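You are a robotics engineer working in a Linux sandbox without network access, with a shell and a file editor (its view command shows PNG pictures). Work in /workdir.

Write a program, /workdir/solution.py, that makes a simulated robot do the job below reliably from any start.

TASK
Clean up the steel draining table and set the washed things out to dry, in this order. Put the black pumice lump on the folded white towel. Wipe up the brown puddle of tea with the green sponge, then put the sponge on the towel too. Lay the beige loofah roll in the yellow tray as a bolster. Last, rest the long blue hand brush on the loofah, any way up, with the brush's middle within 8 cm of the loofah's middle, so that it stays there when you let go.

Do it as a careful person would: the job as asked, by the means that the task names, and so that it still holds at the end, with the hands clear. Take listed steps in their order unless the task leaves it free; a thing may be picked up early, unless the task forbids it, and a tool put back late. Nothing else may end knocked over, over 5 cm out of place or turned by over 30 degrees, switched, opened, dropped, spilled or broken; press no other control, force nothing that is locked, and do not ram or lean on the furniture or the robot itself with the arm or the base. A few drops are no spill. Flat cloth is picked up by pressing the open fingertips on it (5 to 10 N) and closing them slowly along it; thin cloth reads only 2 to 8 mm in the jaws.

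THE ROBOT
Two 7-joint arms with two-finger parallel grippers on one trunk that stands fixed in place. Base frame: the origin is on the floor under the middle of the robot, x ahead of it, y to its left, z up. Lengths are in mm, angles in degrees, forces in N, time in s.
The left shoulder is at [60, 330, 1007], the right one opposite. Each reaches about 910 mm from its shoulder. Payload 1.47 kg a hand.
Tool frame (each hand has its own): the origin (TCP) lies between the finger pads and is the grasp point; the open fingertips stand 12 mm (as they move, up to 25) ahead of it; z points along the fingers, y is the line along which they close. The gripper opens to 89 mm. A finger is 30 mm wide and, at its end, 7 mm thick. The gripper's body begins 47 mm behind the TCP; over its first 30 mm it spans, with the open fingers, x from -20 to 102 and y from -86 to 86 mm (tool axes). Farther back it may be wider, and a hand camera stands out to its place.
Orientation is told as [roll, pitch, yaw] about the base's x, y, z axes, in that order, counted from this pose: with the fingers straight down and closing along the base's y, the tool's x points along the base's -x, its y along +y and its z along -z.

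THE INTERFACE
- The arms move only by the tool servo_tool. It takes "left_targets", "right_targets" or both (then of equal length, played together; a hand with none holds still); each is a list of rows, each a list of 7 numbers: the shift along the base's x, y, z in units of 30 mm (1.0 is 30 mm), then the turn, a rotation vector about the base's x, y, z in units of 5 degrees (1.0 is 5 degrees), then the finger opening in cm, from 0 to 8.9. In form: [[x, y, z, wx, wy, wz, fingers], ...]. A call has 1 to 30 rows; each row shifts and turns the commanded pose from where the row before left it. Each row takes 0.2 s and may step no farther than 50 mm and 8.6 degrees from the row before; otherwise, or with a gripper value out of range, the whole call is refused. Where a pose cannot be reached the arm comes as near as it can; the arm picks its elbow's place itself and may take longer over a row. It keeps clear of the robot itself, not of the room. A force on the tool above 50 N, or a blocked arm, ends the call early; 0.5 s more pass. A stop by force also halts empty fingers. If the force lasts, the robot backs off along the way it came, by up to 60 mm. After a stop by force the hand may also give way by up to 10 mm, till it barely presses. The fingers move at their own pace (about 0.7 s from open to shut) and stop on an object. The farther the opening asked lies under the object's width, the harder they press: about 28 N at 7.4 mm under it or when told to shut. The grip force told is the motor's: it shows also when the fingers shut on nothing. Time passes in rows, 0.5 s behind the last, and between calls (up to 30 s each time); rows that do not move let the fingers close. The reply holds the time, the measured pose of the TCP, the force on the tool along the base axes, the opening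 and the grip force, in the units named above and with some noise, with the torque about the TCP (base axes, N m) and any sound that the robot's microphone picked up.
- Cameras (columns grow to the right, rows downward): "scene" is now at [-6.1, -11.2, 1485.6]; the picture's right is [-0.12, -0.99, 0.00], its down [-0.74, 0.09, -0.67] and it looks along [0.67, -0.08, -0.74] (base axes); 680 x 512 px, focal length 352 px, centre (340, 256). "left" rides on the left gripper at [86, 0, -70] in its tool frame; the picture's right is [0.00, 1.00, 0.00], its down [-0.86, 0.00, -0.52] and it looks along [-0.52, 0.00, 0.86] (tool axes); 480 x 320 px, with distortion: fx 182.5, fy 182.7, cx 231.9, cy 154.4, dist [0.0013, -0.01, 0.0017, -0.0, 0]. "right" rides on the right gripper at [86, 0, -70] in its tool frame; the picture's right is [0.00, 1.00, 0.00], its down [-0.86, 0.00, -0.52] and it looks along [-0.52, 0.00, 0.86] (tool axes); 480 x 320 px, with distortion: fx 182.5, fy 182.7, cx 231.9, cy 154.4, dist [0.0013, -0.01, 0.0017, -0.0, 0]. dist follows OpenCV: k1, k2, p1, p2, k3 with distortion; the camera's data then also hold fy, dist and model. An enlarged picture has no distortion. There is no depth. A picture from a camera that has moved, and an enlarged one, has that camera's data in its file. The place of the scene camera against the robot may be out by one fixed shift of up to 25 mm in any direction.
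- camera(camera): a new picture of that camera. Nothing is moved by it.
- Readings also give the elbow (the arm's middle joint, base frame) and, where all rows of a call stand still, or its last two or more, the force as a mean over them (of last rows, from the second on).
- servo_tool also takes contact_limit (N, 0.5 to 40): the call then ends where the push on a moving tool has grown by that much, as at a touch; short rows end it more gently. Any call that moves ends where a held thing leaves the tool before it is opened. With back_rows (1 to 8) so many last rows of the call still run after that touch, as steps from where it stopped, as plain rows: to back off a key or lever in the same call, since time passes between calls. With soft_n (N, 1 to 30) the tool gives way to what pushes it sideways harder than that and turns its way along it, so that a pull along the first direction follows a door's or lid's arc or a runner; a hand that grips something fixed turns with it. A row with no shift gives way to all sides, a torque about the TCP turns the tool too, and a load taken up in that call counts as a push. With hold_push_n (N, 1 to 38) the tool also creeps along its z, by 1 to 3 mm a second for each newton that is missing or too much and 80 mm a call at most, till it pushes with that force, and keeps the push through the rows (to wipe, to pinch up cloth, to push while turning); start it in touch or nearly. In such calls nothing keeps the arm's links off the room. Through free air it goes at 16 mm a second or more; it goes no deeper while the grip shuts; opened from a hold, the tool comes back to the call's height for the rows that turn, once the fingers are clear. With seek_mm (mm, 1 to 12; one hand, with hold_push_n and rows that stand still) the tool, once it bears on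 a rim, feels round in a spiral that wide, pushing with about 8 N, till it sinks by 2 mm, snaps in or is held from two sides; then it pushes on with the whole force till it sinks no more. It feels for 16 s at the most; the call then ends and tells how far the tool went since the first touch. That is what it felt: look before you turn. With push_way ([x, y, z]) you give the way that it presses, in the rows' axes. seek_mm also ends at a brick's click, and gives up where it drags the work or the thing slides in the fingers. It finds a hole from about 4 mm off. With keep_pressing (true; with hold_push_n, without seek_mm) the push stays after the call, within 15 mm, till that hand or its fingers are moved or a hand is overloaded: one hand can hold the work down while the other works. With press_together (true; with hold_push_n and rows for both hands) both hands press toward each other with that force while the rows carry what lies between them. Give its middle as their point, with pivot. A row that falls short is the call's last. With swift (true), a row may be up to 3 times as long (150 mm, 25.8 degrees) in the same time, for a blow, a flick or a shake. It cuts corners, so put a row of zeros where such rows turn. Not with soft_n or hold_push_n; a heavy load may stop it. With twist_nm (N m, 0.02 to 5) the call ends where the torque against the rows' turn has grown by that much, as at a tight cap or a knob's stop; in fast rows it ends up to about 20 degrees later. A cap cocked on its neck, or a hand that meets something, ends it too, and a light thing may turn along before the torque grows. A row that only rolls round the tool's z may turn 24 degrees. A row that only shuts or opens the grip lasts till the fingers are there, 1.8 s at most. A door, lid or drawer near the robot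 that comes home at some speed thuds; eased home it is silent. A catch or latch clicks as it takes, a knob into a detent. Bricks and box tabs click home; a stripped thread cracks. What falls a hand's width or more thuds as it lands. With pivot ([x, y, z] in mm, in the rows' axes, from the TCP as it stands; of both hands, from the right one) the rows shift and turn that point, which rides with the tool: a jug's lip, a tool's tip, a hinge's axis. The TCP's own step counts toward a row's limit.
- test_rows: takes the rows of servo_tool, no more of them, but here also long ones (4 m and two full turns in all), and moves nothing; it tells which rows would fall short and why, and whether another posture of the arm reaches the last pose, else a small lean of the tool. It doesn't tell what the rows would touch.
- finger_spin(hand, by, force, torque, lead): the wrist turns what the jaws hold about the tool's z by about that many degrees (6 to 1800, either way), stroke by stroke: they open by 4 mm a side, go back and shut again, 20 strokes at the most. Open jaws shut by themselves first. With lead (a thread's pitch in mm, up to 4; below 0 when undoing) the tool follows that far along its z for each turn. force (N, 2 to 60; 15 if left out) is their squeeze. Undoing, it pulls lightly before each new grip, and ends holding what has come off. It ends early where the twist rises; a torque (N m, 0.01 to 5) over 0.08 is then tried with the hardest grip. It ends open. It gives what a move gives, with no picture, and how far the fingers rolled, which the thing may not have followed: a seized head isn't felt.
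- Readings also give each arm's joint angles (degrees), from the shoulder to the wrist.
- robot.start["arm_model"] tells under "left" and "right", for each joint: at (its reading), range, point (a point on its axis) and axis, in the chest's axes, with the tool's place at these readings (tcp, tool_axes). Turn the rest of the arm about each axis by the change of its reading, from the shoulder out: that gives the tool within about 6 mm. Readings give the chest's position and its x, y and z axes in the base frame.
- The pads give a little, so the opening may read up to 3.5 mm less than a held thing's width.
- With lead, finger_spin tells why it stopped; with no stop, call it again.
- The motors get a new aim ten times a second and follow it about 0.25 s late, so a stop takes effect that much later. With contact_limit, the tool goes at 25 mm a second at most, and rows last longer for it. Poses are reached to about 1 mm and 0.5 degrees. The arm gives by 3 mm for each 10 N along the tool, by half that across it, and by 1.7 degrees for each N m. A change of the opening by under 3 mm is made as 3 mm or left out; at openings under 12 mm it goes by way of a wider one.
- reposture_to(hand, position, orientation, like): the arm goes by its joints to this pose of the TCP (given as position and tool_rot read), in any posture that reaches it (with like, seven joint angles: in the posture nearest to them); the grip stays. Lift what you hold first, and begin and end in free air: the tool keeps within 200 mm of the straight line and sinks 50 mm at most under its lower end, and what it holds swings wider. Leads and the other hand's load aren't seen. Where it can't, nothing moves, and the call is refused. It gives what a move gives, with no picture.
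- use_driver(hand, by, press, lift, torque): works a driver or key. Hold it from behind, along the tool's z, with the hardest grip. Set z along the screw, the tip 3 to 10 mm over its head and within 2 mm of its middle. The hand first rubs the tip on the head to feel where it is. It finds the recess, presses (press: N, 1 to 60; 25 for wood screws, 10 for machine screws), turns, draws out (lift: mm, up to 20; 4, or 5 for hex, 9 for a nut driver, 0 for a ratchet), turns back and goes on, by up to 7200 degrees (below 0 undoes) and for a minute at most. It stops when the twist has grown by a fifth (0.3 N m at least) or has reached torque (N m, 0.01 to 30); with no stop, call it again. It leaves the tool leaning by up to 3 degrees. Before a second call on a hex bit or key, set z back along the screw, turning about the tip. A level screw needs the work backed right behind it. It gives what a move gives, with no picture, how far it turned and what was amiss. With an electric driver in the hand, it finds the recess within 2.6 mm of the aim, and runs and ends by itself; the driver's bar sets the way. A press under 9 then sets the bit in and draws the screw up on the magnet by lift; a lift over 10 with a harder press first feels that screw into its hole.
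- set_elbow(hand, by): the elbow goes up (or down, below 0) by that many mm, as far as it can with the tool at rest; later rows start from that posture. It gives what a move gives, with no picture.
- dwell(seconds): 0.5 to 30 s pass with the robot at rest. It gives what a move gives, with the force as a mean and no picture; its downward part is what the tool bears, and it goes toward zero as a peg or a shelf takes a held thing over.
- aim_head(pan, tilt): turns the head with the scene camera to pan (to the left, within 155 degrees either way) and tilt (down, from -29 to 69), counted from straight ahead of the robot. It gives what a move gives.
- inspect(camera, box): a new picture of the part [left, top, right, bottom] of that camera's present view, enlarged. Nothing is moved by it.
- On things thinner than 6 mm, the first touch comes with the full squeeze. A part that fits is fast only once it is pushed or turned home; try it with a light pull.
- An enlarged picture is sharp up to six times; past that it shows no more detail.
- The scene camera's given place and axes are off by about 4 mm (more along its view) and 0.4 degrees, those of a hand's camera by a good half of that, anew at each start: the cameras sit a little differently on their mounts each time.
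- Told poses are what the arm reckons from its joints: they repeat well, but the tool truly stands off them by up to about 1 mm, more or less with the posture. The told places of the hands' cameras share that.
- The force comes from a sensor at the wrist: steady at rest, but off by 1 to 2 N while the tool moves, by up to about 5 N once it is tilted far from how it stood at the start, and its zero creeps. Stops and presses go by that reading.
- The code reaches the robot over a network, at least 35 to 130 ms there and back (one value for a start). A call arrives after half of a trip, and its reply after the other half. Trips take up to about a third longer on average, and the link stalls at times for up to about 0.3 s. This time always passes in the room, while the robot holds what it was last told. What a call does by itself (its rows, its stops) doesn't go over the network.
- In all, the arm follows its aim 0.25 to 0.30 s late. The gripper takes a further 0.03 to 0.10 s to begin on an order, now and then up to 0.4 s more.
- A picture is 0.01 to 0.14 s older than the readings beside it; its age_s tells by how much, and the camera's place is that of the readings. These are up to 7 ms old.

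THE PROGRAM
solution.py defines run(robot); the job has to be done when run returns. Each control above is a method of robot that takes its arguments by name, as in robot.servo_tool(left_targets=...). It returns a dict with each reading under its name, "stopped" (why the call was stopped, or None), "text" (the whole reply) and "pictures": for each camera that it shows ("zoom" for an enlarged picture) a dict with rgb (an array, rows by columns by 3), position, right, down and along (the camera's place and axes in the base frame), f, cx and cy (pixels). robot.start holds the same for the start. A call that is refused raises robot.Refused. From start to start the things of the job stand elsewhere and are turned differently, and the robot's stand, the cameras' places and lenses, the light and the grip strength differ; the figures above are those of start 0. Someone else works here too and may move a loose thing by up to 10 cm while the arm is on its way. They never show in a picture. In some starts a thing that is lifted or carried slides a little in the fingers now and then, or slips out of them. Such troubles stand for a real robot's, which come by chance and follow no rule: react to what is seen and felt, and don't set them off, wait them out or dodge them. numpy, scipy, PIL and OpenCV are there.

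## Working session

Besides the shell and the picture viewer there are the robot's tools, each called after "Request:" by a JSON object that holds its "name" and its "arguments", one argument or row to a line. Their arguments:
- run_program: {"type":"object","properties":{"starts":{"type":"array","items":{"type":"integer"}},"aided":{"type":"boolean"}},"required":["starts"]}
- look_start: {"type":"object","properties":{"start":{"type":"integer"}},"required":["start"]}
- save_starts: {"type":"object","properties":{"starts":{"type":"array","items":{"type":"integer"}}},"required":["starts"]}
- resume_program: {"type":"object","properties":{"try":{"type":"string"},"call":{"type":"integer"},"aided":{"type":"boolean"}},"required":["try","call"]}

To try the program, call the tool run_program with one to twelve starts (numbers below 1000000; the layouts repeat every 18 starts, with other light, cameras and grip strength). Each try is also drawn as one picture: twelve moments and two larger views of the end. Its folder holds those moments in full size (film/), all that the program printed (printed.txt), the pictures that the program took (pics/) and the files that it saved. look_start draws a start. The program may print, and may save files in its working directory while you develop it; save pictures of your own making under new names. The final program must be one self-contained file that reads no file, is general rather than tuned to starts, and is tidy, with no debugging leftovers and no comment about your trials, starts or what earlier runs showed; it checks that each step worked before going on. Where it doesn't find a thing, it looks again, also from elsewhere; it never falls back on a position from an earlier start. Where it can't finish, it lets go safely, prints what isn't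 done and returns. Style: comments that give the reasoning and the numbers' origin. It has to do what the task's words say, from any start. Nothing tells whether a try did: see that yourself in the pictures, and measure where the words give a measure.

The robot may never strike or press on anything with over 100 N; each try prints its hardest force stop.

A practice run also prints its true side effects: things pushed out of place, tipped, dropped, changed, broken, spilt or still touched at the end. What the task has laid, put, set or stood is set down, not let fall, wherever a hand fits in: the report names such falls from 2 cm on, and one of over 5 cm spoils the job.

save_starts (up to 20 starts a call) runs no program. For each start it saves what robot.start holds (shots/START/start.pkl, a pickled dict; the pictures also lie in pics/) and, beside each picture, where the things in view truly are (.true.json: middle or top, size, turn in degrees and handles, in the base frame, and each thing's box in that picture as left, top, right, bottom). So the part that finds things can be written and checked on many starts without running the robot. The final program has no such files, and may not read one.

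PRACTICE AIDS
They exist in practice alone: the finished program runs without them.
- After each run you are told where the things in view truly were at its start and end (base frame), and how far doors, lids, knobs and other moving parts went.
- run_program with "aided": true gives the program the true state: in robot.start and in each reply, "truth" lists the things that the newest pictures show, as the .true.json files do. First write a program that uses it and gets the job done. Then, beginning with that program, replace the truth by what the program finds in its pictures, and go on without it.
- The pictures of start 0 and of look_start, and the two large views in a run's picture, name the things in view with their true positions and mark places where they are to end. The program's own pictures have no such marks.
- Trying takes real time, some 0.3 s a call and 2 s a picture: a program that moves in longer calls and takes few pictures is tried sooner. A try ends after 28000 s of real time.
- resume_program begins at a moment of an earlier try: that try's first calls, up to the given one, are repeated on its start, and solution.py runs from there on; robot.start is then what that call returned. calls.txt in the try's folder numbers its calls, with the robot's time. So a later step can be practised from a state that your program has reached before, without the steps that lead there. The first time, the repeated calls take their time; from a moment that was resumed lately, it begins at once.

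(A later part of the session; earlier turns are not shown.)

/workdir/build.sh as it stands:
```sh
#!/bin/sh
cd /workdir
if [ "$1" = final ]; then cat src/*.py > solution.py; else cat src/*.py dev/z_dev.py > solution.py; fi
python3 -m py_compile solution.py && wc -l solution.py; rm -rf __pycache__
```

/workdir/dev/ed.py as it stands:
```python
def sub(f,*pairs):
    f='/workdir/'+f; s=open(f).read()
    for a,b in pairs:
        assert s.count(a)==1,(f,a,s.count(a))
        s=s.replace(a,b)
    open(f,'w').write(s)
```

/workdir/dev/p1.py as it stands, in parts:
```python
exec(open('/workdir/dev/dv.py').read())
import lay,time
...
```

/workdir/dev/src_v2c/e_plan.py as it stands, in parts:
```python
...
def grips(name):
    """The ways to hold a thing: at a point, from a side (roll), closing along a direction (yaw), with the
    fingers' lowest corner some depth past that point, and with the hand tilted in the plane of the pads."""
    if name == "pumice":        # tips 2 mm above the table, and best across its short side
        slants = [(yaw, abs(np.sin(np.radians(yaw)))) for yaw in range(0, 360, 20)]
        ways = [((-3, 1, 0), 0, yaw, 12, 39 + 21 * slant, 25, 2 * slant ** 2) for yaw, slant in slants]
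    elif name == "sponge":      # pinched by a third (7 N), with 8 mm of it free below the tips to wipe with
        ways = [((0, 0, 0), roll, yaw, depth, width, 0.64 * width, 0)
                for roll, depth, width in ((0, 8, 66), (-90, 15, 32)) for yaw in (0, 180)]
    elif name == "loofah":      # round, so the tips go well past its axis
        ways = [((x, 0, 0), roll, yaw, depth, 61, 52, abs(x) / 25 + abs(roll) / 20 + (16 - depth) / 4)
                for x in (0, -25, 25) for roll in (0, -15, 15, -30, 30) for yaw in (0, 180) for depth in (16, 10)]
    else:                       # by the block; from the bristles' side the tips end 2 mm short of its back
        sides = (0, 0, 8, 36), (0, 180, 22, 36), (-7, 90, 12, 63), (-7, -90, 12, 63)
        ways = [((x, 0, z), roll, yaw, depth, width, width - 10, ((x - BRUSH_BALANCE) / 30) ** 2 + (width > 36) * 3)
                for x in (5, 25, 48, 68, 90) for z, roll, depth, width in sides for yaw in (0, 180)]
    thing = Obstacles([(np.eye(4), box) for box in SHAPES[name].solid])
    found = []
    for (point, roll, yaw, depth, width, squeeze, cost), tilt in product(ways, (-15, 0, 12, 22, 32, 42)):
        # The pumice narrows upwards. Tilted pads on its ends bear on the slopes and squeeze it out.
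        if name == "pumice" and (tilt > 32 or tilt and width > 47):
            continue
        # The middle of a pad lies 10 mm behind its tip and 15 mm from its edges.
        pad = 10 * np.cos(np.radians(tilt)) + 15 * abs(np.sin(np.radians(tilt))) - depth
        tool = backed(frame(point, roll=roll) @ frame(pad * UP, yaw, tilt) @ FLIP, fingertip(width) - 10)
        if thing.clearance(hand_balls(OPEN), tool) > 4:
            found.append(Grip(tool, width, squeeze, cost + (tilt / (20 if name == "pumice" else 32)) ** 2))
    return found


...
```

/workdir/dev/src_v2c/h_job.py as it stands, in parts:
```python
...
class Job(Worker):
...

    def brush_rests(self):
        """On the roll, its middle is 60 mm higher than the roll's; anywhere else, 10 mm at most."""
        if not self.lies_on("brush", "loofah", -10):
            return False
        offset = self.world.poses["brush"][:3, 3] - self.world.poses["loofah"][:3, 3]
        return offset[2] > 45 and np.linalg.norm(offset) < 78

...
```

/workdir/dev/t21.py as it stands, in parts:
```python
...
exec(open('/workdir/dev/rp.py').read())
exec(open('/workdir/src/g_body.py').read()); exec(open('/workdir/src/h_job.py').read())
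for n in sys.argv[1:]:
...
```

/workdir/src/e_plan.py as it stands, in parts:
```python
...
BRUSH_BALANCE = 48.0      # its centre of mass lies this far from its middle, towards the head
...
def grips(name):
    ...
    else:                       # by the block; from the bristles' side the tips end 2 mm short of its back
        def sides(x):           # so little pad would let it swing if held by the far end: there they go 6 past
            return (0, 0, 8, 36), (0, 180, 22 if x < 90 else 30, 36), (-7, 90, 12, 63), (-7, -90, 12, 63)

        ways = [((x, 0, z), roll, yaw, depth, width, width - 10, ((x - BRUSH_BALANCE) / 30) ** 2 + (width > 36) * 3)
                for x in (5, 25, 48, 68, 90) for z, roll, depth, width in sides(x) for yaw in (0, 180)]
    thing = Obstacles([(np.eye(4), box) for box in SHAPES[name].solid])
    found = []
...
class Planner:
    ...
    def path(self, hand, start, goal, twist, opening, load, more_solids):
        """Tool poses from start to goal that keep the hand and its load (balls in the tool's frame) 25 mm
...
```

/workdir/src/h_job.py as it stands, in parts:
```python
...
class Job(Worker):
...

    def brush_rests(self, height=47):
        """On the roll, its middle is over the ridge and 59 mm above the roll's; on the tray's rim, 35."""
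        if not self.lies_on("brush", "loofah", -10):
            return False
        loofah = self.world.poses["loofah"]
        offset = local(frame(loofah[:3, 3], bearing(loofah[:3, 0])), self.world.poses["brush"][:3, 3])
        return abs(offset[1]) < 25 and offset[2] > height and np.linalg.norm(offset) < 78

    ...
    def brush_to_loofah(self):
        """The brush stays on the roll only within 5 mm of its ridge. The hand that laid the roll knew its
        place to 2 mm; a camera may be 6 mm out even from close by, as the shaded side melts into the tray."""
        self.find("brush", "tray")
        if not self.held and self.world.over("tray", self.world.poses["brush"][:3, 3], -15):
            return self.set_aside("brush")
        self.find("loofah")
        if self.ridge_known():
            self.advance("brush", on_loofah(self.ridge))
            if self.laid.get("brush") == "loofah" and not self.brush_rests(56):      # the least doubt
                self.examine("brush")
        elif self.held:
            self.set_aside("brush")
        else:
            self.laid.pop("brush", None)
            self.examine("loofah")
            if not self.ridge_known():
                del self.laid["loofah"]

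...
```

```bash
cd /workdir; mkdir -p dev/src_v2d && cp src/*.py dev/src_v2d/ && python3 - <<'EOF'
import sys
sys.path.insert(0,'/workdir/dev')
from ed import sub
sub('src/h_job.py',
('''    def brush_rests(self, height=47):
        """On the roll, its middle is over the ridge and 59 mm above the roll's; on the tray's rim, 35."""
''','''    def brush_rests(self):
        """On the roll, its middle is over the ridge and 59 mm above the roll's. On the tray's rim it is 35 mm
        above, but may seem 50 where it leans against the roll."""
'''),
("offset[2] > height and","offset[2] > 55 and"),
("and not self.brush_rests(56):      # the least doubt","and not self.brush_rests():      # make sure before undoing it"))
sub('src/e_plan.py',
('''        def sides(x):           # so little pad would let it swing if held by the far end: there they go 6 past
            return (0, 0, 8, 36), (0, 180, 22 if x < 90 else 30, 36), (-7, 90, 12, 63), (-7, -90, 12, 63)

        ways = [((x, 0, z), roll, yaw, depth, width, width - 10, ((x - BRUSH_BALANCE) / 30) ** 2 + (width > 36) * 3)
                for x in (5, 25, 48, 68, 90) for z, roll, depth, width in sides(x) for yaw in (0, 180)]
''','''        sides = (0, 0, 8, 36), (0, 180, 22, 36), (-7, 90, 12, 63), (-7, -90, 12, 63)
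        ways = [((x, 0, z), roll, yaw, depth, width, width - 10, ((x - BRUSH_BALANCE) / 30) ** 2 + (width > 36) * 3)
                for x in (5, 25, 48, 68, 90) for z, roll, depth, width in sides for yaw in (0, 180)
                if (x, roll) != (90, 180)]      # on so little pad it would swing if held by the far end
'''))
EOF
awk 'length>120' src/*.py; ./build.sh; timeout 560 python3 dev/p1.py > /tmp/new3.txt 2>&1; diff <(sed -E 's/ +[0-9.]+s\b//g' /tmp/new2.txt) <(sed -E 's/ +[0-9.]+s\b//g' /tmp/new3.txt) | cut -c1-300
```

```text
1964 solution.py
```

```bash
cd /workdir; ./build.sh final; grep -n "open(\|pickle\|truth\|_Rec" solution.py; md5sum solution.py; cp solution.py dev/final_v3.py
```

```text
1870 solution.py
0ac7d207637c4c091c18861f42090a04  solution.py
```

Request:
{"name": "run_program", "arguments": {
  "starts": [13013,14014,15015,16016,17017,18018,19019,20020,21021,22022,23023,24024]
}}

```text
start 13013: the program ran to its end; ended at 279 s after 151 calls; force stops 0; side effects: none; picture: runs/056_start13013/film.png
truly, at the start (base frame, mm): pumice lump middle [544.0, 224.0, 874.0], turned -15.0 degrees; folded hand towel middle [584.0, -192.0, 887.0], turned -9.0 degrees; sponge middle [500.0, -20.0, 876.0]; loofah middle [674.0, 338.0, 891.0], turned 118.0 degrees; pocket finds tray inside top [678.0, 130.0, 864.0], turned -90.0 degrees; hand brush middle [799.0, -20.0, 899.0], turned 180.0 degrees; dosing cup middle [534.0, 350.0, 888.0], turned 180.0 degrees
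truly, at the end (base frame, mm): pumice lump middle [535.0, -181.0, 929.0], turned -49.0 degrees; folded hand towel middle [584.0, -192.0, 887.0], turned -9.0 degrees; sponge middle [631.0, -200.0, 931.0]; loofah middle [681.0, 130.0, 895.0], turned 89.0 degrees; pocket finds tray inside top [678.0, 130.0, 864.0], turned -90.0 degrees; hand brush middle [681.0, 102.0, 954.0], turned 90.0 degrees; dosing cup middle [534.0, 350.0, 888.0], turned 180.0 degrees
truly, parts that move: sensor soap dispenser power button slides from 0 (shut) to 3 (open) mm: -0 at the start, -0 to -0 on the way, -0 at the end; sensor soap dispenser pump rod slides from 0 (shut) to 13 (open) mm: -0 at the start, -0 to -0 on the way, -0 at the end; cold tap turns from 0 (shut) to 85 (open) degrees: -0 at the start, -0 to -0 on the way, -0 at the end
All done.

start 14014: the program ran to its end; ended at 351 s after 186 calls; force stops 0; side effects: none; picture: runs/056_start14014/film.png
truly, at the start (base frame, mm): pumice lump middle [569.0, -54.0, 874.0], turned 132.0 degrees; folded hand towel middle [243.0, -549.0, 887.0], turned -130.0 degrees; sponge middle [340.0, -368.0, 876.0]; loofah middle [713.0, -245.0, 891.0], turned 11.0 degrees; pocket finds tray inside top [538.0, -354.0, 864.0], turned -141.0 degrees; hand brush middle [497.0, -713.0, 899.0], turned 90.0 degrees; dosing cup middle [640.0, -145.0, 888.0], turned 135.0 degrees; pocket finds tray middle [538.0, -354.0, 880.0], turned -141.0 degrees; colour wash bottle middle [634.0, -657.0, 1459.0], turned -133.0 degrees
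truly, at the end (base frame, mm): pumice lump middle [218.0, -590.0, 929.0], turned -64.0 degrees; folded hand towel middle [243.0, -549.0, 887.0], turned -130.0 degrees; sponge middle [275.0, -511.0, 931.0]; loofah middle [538.0, -355.0, 895.0], turned 39.0 degrees; pocket finds tray inside top [538.0, -354.0, 864.0], turned -141.0 degrees; hand brush middle [537.0, -358.0, 953.0], turned 39.0 degrees
truly, parts that move: sensor soap dispenser power button slides from 0 (shut) to 3 (open) mm: -0 at the start, -0 to -0 on the way, -0 at the end; sensor soap dispenser pump rod slides from 0 (shut) to 13 (open) mm: -0 at the start, -0 to -0 on the way, -0 at the end; cold tap turns from 0 (shut) to 85 (open) degrees: -0 at the start, -0 to -0 on the way, -0 at the end
All done.

start 15015: the program ran to its end; ended at 290 s after 169 calls; force stops 0; side effects: none; picture: runs/056_start15015/film.png
truly, at the start (base frame, mm): pumice lump middle [479.0, 217.0, 874.0], turned -128.0 degrees; folded hand towel middle [789.0, -249.0, 887.0], turned -109.0 degrees; sponge middle [500.0, -70.0, 876.0]; loofah middle [683.0, 186.0, 891.0], turned -1.0 degrees; pocket finds tray inside top [663.0, 52.0, 864.0], turned 5.0 degrees; hand brush middle [824.0, -70.0, 899.0], turned 180.0 degrees; dosing cup middle [559.0, 300.0, 888.0], turned 180.0 degrees; pocket finds tray middle [663.0, 52.0, 880.0], turned 5.0 degrees
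truly, at the end (base frame, mm): pumice lump middle [793.0, -297.0, 929.0], turned 176.0 degrees; folded hand towel middle [789.0, -249.0, 887.0], turned -109.0 degrees; sponge middle [815.0, -206.0, 931.0]; loofah middle [663.0, 50.0, 895.0], turned 5.0 degrees; hand brush middle [697.0, 53.0, 952.0], turned -176.0 degrees; dosing cup middle [559.0, 300.0, 888.0], turned 180.0 degrees
truly, parts that move: sensor soap dispenser power button slides from 0 (shut) to 3 (open) mm: -0 at the start, -0 to -0 on the way, -0 at the end; sensor soap dispenser pump rod slides from 0 (shut) to 13 (open) mm: -0 at the start, -0 to -0 on the way, -0 at the end
All done.

start 16016: the program ran to its end; ended at 297 s after 149 calls; force stops 0; side effects: none; picture: runs/056_start16016/film.png
truly, at the start (base frame, mm): pumice lump middle [470.0, 243.0, 874.0], turned -74.0 degrees; folded hand towel middle [714.0, -242.0, 887.0], turned 1.0 degrees; sponge middle [500.0, -70.0, 876.0]; loofah middle [711.0, 230.0, 891.0], turned 180.0 degrees; pocket finds tray inside top [701.0, 80.0, 864.0], turned -90.0 degrees; hand brush middle [777.0, -93.0, 899.0], turned -9.0 degrees; dosing cup middle [557.0, 300.0, 888.0], turned 180.0 degrees; pocket finds tray middle [701.0, 80.0, 880.0], turned -90.0 degrees
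truly, at the end (base frame, mm): pumice lump middle [665.0, -245.0, 929.0], turned -175.0 degrees; folded hand towel middle [714.0, -242.0, 887.0], turned 1.0 degrees; sponge middle [762.0, -243.0, 931.0]; loofah middle [701.0, 78.0, 895.0], turned 98.0 degrees; pocket finds tray inside top [701.0, 80.0, 864.0], turned -90.0 degrees; hand brush middle [700.0, 101.0, 954.0], turned -82.0 degrees; dosing cup middle [557.0, 300.0, 888.0], turned 180.0 degrees
truly, parts that move: sensor soap dispenser power button slides from 0 (shut) to 3 (open) mm: -0 at the start, -0 to -0 on the way, -0 at the end; sensor soap dispenser pump rod slides from 0 (shut) to 13 (open) mm: -0 at the start, -0 to -0 on the way, -0 at the end; cold tap turns from 0 (shut) to 85 (open) degrees: -0 at the start, -0 to -0 on the way, -0 at the end
All done.

start 17017: the program ran to its end; ended at 301 s after 169 calls; force stops 0; side effects: none; picture: runs/056_start17017/film.png
truly, at the start (base frame, mm): pumice lump middle [500.0, 266.0, 874.0], turned 157.0 degrees; folded hand towel middle [571.0, -208.0, 887.0], turned -2.0 degrees; sponge middle [550.0, -20.0, 876.0]; loofah middle [690.0, 381.0, 891.0], turned 93.0 degrees; pocket finds tray inside top [729.0, 151.0, 864.0], turned 40.0 degrees; hand brush middle [854.0, -20.0, 899.0], turned 180.0 degrees; dosing cup middle [589.0, 350.0, 888.0], turned 180.0 degrees
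truly, at the end (base frame, mm): pumice lump middle [518.0, -205.0, 929.0], turned 132.0 degrees; folded hand towel middle [571.0, -208.0, 887.0], turned -2.0 degrees; sponge middle [613.0, -209.0, 931.0]; loofah middle [728.0, 151.0, 895.0], turned -140.0 degrees; hand brush middle [744.0, 166.0, 954.0], turned -140.0 degrees; dosing cup middle [589.0, 350.0, 888.0], turned 180.0 degrees
truly, parts that move: sensor soap dispenser power button slides from 0 (shut) to 3 (open) mm: -0 at the start, -0 to -0 on the way, -0 at the end; sensor soap dispenser pump rod slides from 0 (shut) to 13 (open) mm: -0 at the start, -0 to -0 on the way, -0 at the end; cold tap turns from 0 (shut) to 85 (open) degrees: -0 at the start, -0 to -0 on the way, -0 at the end; tap spout turns from 0 (shut) to 60 (open) degrees: 0 at the start, 0 to 0 on the way, 0 at the end
All done.

start 18018: the program ran to its end; ended at 343 s after 177 calls; force stops 0; side effects: none; picture: runs/056_start18018/film.png
truly, at the start (base frame, mm): pumice lump middle [646.0, 326.0, 874.0], turned 147.0 degrees; folded hand towel middle [666.0, -302.0, 887.0], turned -88.0 degrees; sponge middle [500.0, -120.0, 876.0]; loofah middle [719.0, 180.0, 891.0], turned 180.0 degrees; pocket finds tray inside top [735.0, 31.0, 864.0], turned -20.0 degrees; hand brush middle [830.0, -120.0, 899.0], turned 180.0 degrees
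truly, at the end (base frame, mm): pumice lump middle [665.0, -342.0, 929.0], turned -4.0 degrees; folded hand towel middle [666.0, -302.0, 887.0], turned -88.0 degrees; sponge middle [665.0, -248.0, 931.0]; loofah middle [734.0, 35.0, 895.0], turned 157.0 degrees; hand brush middle [754.0, 27.0, 954.0], turned 158.0 degrees; dosing cup middle [565.0, 250.0, 888.0], turned 180.0 degrees
truly, parts that move: sensor soap dispenser power button slides from 0 (shut) to 3 (open) mm: -0 at the start, -0 to -0 on the way, -0 at the end; sensor soap dispenser pump rod slides from 0 (shut) to 13 (open) mm: -0 at the start, -0 to -0 on the way, -0 at the end; tap spout turns from 0 (shut) to 60 (open) degrees: 0 at the start, 0 to 0 on the way, 0 at the end; cold tap turns from 0 (shut) to 85 (open) degrees: -0 at the start, -0 to -0 on the way, -0 at the end
All done.

start 19019: the program ran to its end; ended at 278 s after 153 calls; force stops 0; side effects: none; picture: runs/056_start19019/film.png
truly, at the start (base frame, mm): pumice lump middle [479.0, 115.0, 874.0], turned 56.0 degrees; folded hand towel middle [645.0, -307.0, 887.0], turned 166.0 degrees; sponge middle [500.0, -120.0, 876.0]; loofah middle [646.0, 272.0, 891.0], turned 85.0 degrees; pocket finds tray inside top [667.0, 55.0, 864.0], turned -167.0 degrees; hand brush middle [820.0, -120.0, 899.0], turned 180.0 degrees; dosing cup middle [555.0, 250.0, 888.0], turned 180.0 degrees; pocket finds tray middle [667.0, 55.0, 880.0], turned -167.0 degrees
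truly, at the end (base frame, mm): pumice lump middle [593.0, -304.0, 929.0], turned -3.0 degrees; folded hand towel middle [645.0, -307.0, 887.0], turned 166.0 degrees; sponge middle [689.0, -329.0, 931.0]; loofah middle [664.0, 51.0, 895.0], turned -167.0 degrees; hand brush middle [687.0, 55.0, 954.0], turned -167.0 degrees; dosing cup middle [555.0, 250.0, 888.0], turned 180.0 degrees
truly, parts that move: sensor soap dispenser power button slides from 0 (shut) to 3 (open) mm: -0 at the start, -0 to -0 on the way, -0 at the end; sensor soap dispenser pump rod slides from 0 (shut) to 13 (open) mm: -0 at the start, -0 to -0 on the way, -0 at the end; cold tap turns from 0 (shut) to 85 (open) degrees: -0 at the start, -0 to -0 on the way, -0 at the end; tap spout turns from 0 (shut) to 60 (open) degrees: 0 at the start, 0 to 0 on the way, 0 at the end
All done.

start 20020: the program ran to its end; ended at 279 s after 148 calls; force stops 0; side effects: none; picture: runs/056_start20020/film.png
truly, at the start (base frame, mm): pumice lump middle [558.0, 207.0, 874.0], turned 62.0 degrees; folded hand towel middle [643.0, -240.0, 887.0], turned 7.0 degrees; sponge middle [550.0, -70.0, 876.0]; loofah middle [720.0, 241.0, 891.0], turned 81.0 degrees; pocket finds tray inside top [747.0, 50.0, 864.0], turned -4.0 degrees; hand brush middle [804.0, -82.0, 899.0], turned 8.0 degrees; dosing cup middle [599.0, 300.0, 888.0], turned 180.0 degrees
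truly, at the end (base frame, mm): pumice lump middle [691.0, -229.0, 929.0], turned 11.0 degrees; folded hand towel middle [643.0, -240.0, 887.0], turned 7.0 degrees; sponge middle [589.0, -243.0, 931.0]; loofah middle [746.0, 52.0, 895.0], turned -5.0 degrees; hand brush middle [724.0, 54.0, 954.0], turned -4.0 degrees; dosing cup middle [599.0, 300.0, 888.0], turned 180.0 degrees
truly, parts that move: sensor soap dispenser pump rod slides from 0 (shut) to 13 (open) mm: -0 at the start, -0 to -0 on the way, -0 at the end; sensor soap dispenser power button slides from 0 (shut) to 3 (open) mm: -0 at the start, -0 to -0 on the way, -0 at the end
All done.

start 21021: the program ran to its end; ended at 312 s after 172 calls; force stops 0; side effects: none; picture: runs/056_start21021/film.png
truly, at the start (base frame, mm): pumice lump middle [462.0, 276.0, 874.0], turned -135.0 degrees; folded hand towel middle [716.0, -231.0, 887.0], turned 177.0 degrees; sponge middle [500.0, -70.0, 876.0]; loofah middle [696.0, 230.0, 891.0], turned 180.0 degrees; pocket finds tray inside top [705.0, 112.0, 864.0], turned 179.0 degrees; hand brush middle [807.0, -70.0, 899.0], turned 180.0 degrees; dosing cup middle [542.0, 300.0, 888.0], turned 180.0 degrees
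truly, at the end (base frame, mm): pumice lump middle [667.0, -228.0, 929.0], turned -167.0 degrees; folded hand towel middle [716.0, -231.0, 887.0], turned 177.0 degrees; sponge middle [757.0, -238.0, 931.0]; loofah middle [702.0, 109.0, 895.0], turned 175.0 degrees; hand brush middle [729.0, 110.0, 954.0], turned 173.0 degrees; dosing cup middle [542.0, 300.0, 888.0], turned 180.0 degrees
truly, parts that move: sensor soap dispenser power button slides from 0 (shut) to 3 (open) mm: -0 at the start, -0 to -0 on the way, -0 at the end; sensor soap dispenser pump rod slides from 0 (shut) to 13 (open) mm: -0 at the start, -0 to -0 on the way, -0 at the end
All done.

start 22022: the program ran to its end; ended at 283 s after 152 calls; force stops 0; side effects: none; picture: runs/056_start22022/film.png
truly, at the start (base frame, mm): pumice lump middle [554.0, 175.0, 874.0], turned 89.0 degrees; folded hand towel middle [612.0, -250.0, 887.0], turned 180.0 degrees; sponge middle [500.0, -70.0, 876.0]; loofah middle [654.0, 328.0, 891.0], turned 79.0 degrees; pocket finds tray inside top [678.0, 52.0, 864.0], turned -12.0 degrees; hand brush middle [778.0, -113.0, 899.0], turned 179.0 degrees; dosing cup middle [558.0, 300.0, 888.0], turned 180.0 degrees; pocket finds tray middle [678.0, 52.0, 880.0], turned -12.0 degrees
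truly, at the end (base frame, mm): pumice lump middle [652.0, -251.0, 929.0], turned -1.0 degrees; folded hand towel middle [612.0, -250.0, 887.0], turned 180.0 degrees; sponge middle [558.0, -254.0, 931.0]; loofah middle [675.0, 52.0, 895.0], turned -13.0 degrees; hand brush middle [701.0, 46.0, 954.0], turned 167.0 degrees; dosing cup middle [558.0, 300.0, 888.0], turned 180.0 degrees
truly, parts that move: sensor soap dispenser power button slides from 0 (shut) to 3 (open) mm: -0 at the start, -0 to -0 on the way, -0 at the end; sensor soap dispenser pump rod slides from 0 (shut) to 13 (open) mm: -0 at the start, -0 to -0 on the way, -0 at the end; cold tap turns from 0 (shut) to 85 (open) degrees: -0 at the start, -0 to -0 on the way, -0 at the end
All done.

start 23023: the program ran to its end; ended at 291 s after 150 calls; force stops 0; side effects: none; picture: runs/056_start23023/film.png
truly, at the start (base frame, mm): pumice lump middle [438.0, 420.0, 874.0], turned -67.0 degrees; folded hand towel middle [570.0, -200.0, 887.0], turned 180.0 degrees; sponge middle [500.0, -20.0, 876.0]; loofah middle [638.0, 357.0, 891.0], turned 65.0 degrees; pocket finds tray inside top [689.0, 123.0, 864.0], turned -96.0 degrees; hand brush middle [852.0, -144.0, 899.0], turned -116.0 degrees; dosing cup middle [516.0, 350.0, 888.0], turned 180.0 degrees; pocket finds tray middle [689.0, 123.0, 880.0], turned -96.0 degrees
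truly, at the end (base frame, mm): pumice lump middle [512.0, -196.0, 929.0], turned 128.0 degrees; folded hand towel middle [570.0, -200.0, 887.0], turned 180.0 degrees; sponge middle [611.0, -201.0, 931.0]; loofah middle [689.0, 131.0, 895.0], turned -89.0 degrees; pocket finds tray inside top [689.0, 123.0, 864.0], turned -96.0 degrees; hand brush middle [691.0, 104.0, 954.0], turned 92.0 degrees; dosing cup middle [516.0, 350.0, 888.0], turned 180.0 degrees
truly, parts that move: sensor soap dispenser power button slides from 0 (shut) to 3 (open) mm: -0 at the start, -0 to -0 on the way, -0 at the end; sensor soap dispenser pump rod slides from 0 (shut) to 13 (open) mm: -0 at the start, -0 to -0 on the way, -0 at the end; cold tap turns from 0 (shut) to 85 (open) degrees: -0 at the start, -0 to -0 on the way, -0 at the end
All done.

start 24024: the program ran to its end; ended at 300 s after 154 calls; force stops 0; side effects: none; picture: runs/056_start24024/film.png
truly, at the start (base frame, mm): pumice lump middle [444.0, 264.0, 874.0], turned 44.0 degrees; folded hand towel middle [677.0, -280.0, 887.0], turned -89.0 degrees; sponge middle [500.0, -120.0, 876.0]; loofah middle [655.0, 255.0, 891.0], turned 74.0 degrees; pocket finds tray inside top [706.0, 22.0, 864.0], turned -10.0 degrees; hand brush middle [806.0, -120.0, 899.0], turned 180.0 degrees; dosing cup middle [541.0, 250.0, 888.0], turned 180.0 degrees
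truly, at the end (base frame, mm): pumice lump middle [678.0, -330.0, 929.0], turned -2.0 degrees; folded hand towel middle [677.0, -280.0, 887.0], turned -89.0 degrees; sponge middle [683.0, -236.0, 931.0]; loofah middle [709.0, 17.0, 895.0], turned -11.0 degrees; hand brush middle [735.0, 12.0, 954.0], turned 170.0 degrees; dosing cup middle [541.0, 250.0, 888.0], turned 180.0 degrees
truly, parts that move: sensor soap dispenser power button slides from 0 (shut) to 3 (open) mm: -0 at the start, -0 to -0 on the way, -0 at the end; sensor soap dispenser pump rod slides from 0 (shut) to 13 (open) mm: -0 at the start, -0 to -0 on the way, -0 at the end; cold tap turns from 0 (shut) to 85 (open) degrees: -0 at the start, -0 to -0 on the way, -0 at the end
All done.
```

```bash
cd /workdir; ls runs/056_start13013 runs/056_start13013/film; ls runs/056_start13013/pics | head -80 | tr '\n' ' '; cat runs/056_start13013/calls.txt | head -20 | cut -c1-200
```

```text
runs/056_start13013:
calls.txt
film
film.png
pics
printed.txt
solution.py

runs/056_start13013/film:
00_0s.png
01_17s.png
02_37s.png
03_57s.png
04_75s.png
05_95s.png
06_118s.png
07_142s.png
08_170s.png
09_209s.png
10_245s.png
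11_279s.png
000_left.json 000_left.png 000_right.json 000_right.png 000_scene.json 000_scene.png 008_scene.json 008_scene.png 009_zoom.json 009_zoom.png 014_left.json 014_left.png 015_right.json 015_right.png 020_zoom.json 020_zoom.png 024_zoom.json 024_zoom.png 025_left.json 025_left.png 036_zoom.json 036_zoom.png 037_left.json 037_left.png 045_zoom.json 045_zoom.png 046_left.json 046_left.png 056_zoom.json 056_zoom.png 057_right.json 057_right.png 065_zoom.json 065_zoom.png 066_right.json 066_right.png 082_zoom.json 082_zoom.png 083_zoom.json 083_zoom.png 085_zoom.json 085_zoom.png 086_right.json 086_right.png 094_zoom.json 094_zoom.png 095_right.json 095_right.png 101_zoom.json 101_zoom.png 102_left.json 102_left.png 111_zoom.json 111_zoom.png 112_left.json 112_left.png 119_zoom.json 119_zoom.png 120_left.json 120_left.png 127_zoom.json 127_zoom.png 128_right.json 128_right.png 149_zoom.json 149_zoom.png 168_zoom.json 168_zoom.png 169_left.json 169_left.png 176_zoom.json 176_zoom.png 177_left.json 177_left.png 182_zoom.json 182_zoom.png 1 3.4 s servo_tool
2 4.5 s set_elbow
3 6.9 s servo_tool
4 8.0 s set_elbow
5 10.2 s servo_tool
6 11.6 s servo_tool
7 11.6 s camera
8 12.8 s inspect
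9 15.3 s servo_tool
10 17.2 s servo_tool
11 19.0 s servo_tool
12 19.1 s camera
13 19.1 s camera
14 25.3 s servo_tool
15 26.9 s servo_tool
16 27.9 s servo_tool
17 27.9 s inspect
18 30.9 s servo_tool
19 32.9 s servo_tool
20 33.0 s inspect
```

View /workdir/runs/056_start14014/film.png

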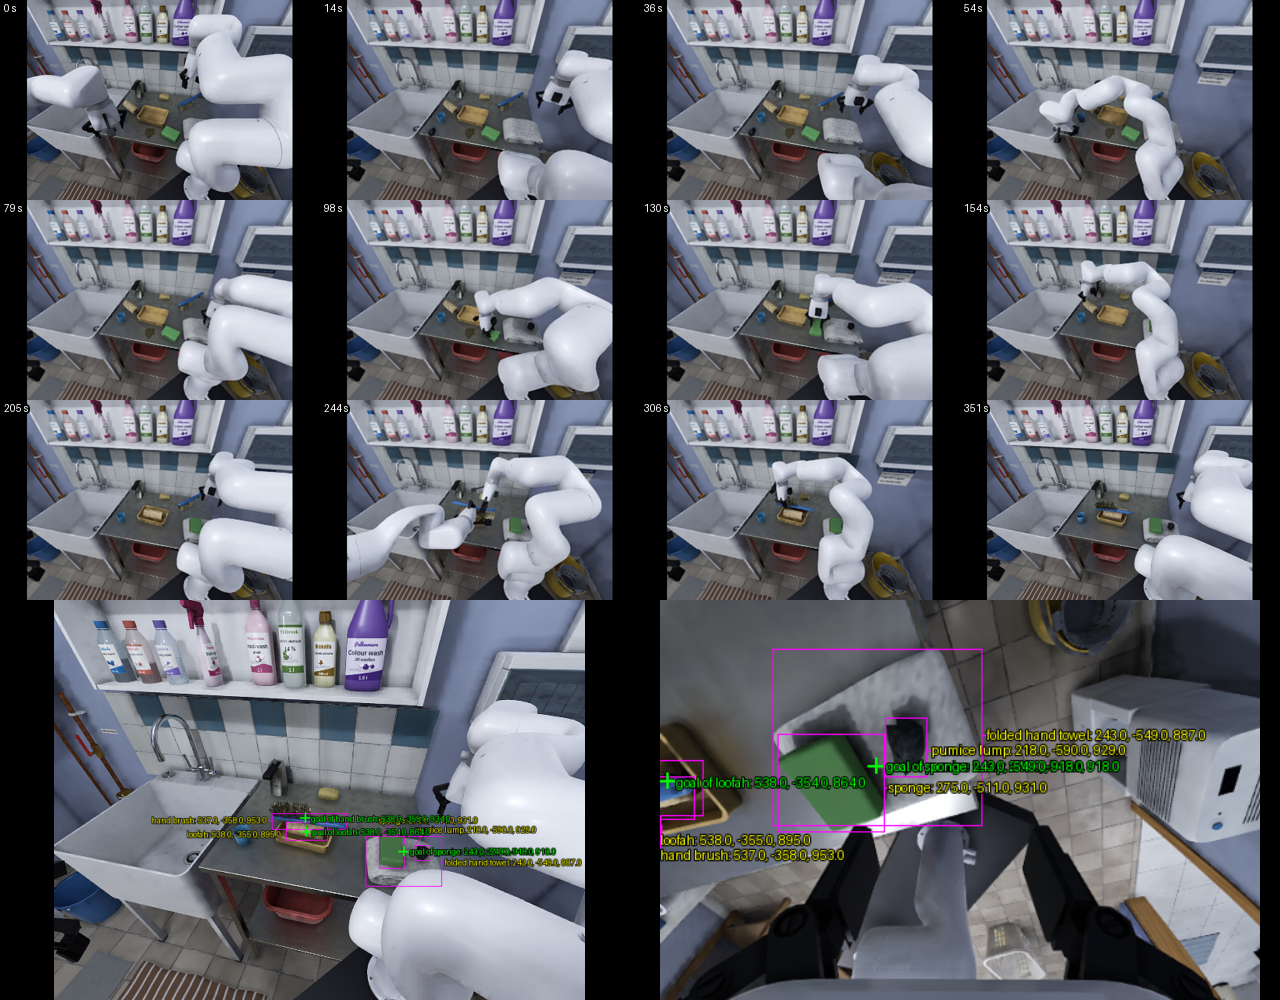

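```bash
cd /workdir; cat > dev/ba.py <<'EOF'
# first and last enlarged head pictures, side by side
import sys,glob,cv2,numpy as np
def sheet(runs,out):
    tiles=[]
    for r in runs:
        z=sorted(glob.glob(r+'/pics/*_zoom.png'))
        for p,t in ((z[0],'before'),(z[-1],'after')):
            im=cv2.imread(p); s=min(480/im.shape[1],330/im.shape[0]); im=cv2.resize(im,None,fx=s,fy=s,interpolation=cv2.INTER_AREA)
            c=np.zeros((330,480,3),np.uint8); c[:im.shape[0],:im.shape[1]]=im
            cv2.putText(c,r.split('start')[-1]+' '+t,(4,18),0,0.6,(0,255,255),2); tiles.append(c)
    while len(tiles)%4: tiles.append(tiles[0]*0)
    cv2.imwrite(out,np.vstack([np.hstack(tiles[i:i+4]) for i in range(0,len(tiles),4)]))
R=sorted(glob.glob('/workdir/runs/%s_*'%sys.argv[1]))
sheet(R[:6],'/workdir/v/ba1.png')
if R[6:]: sheet(R[6:],'/workdir/v/ba2.png')
EOF
python3 dev/ba.py 056
```

```text
(no output)
```

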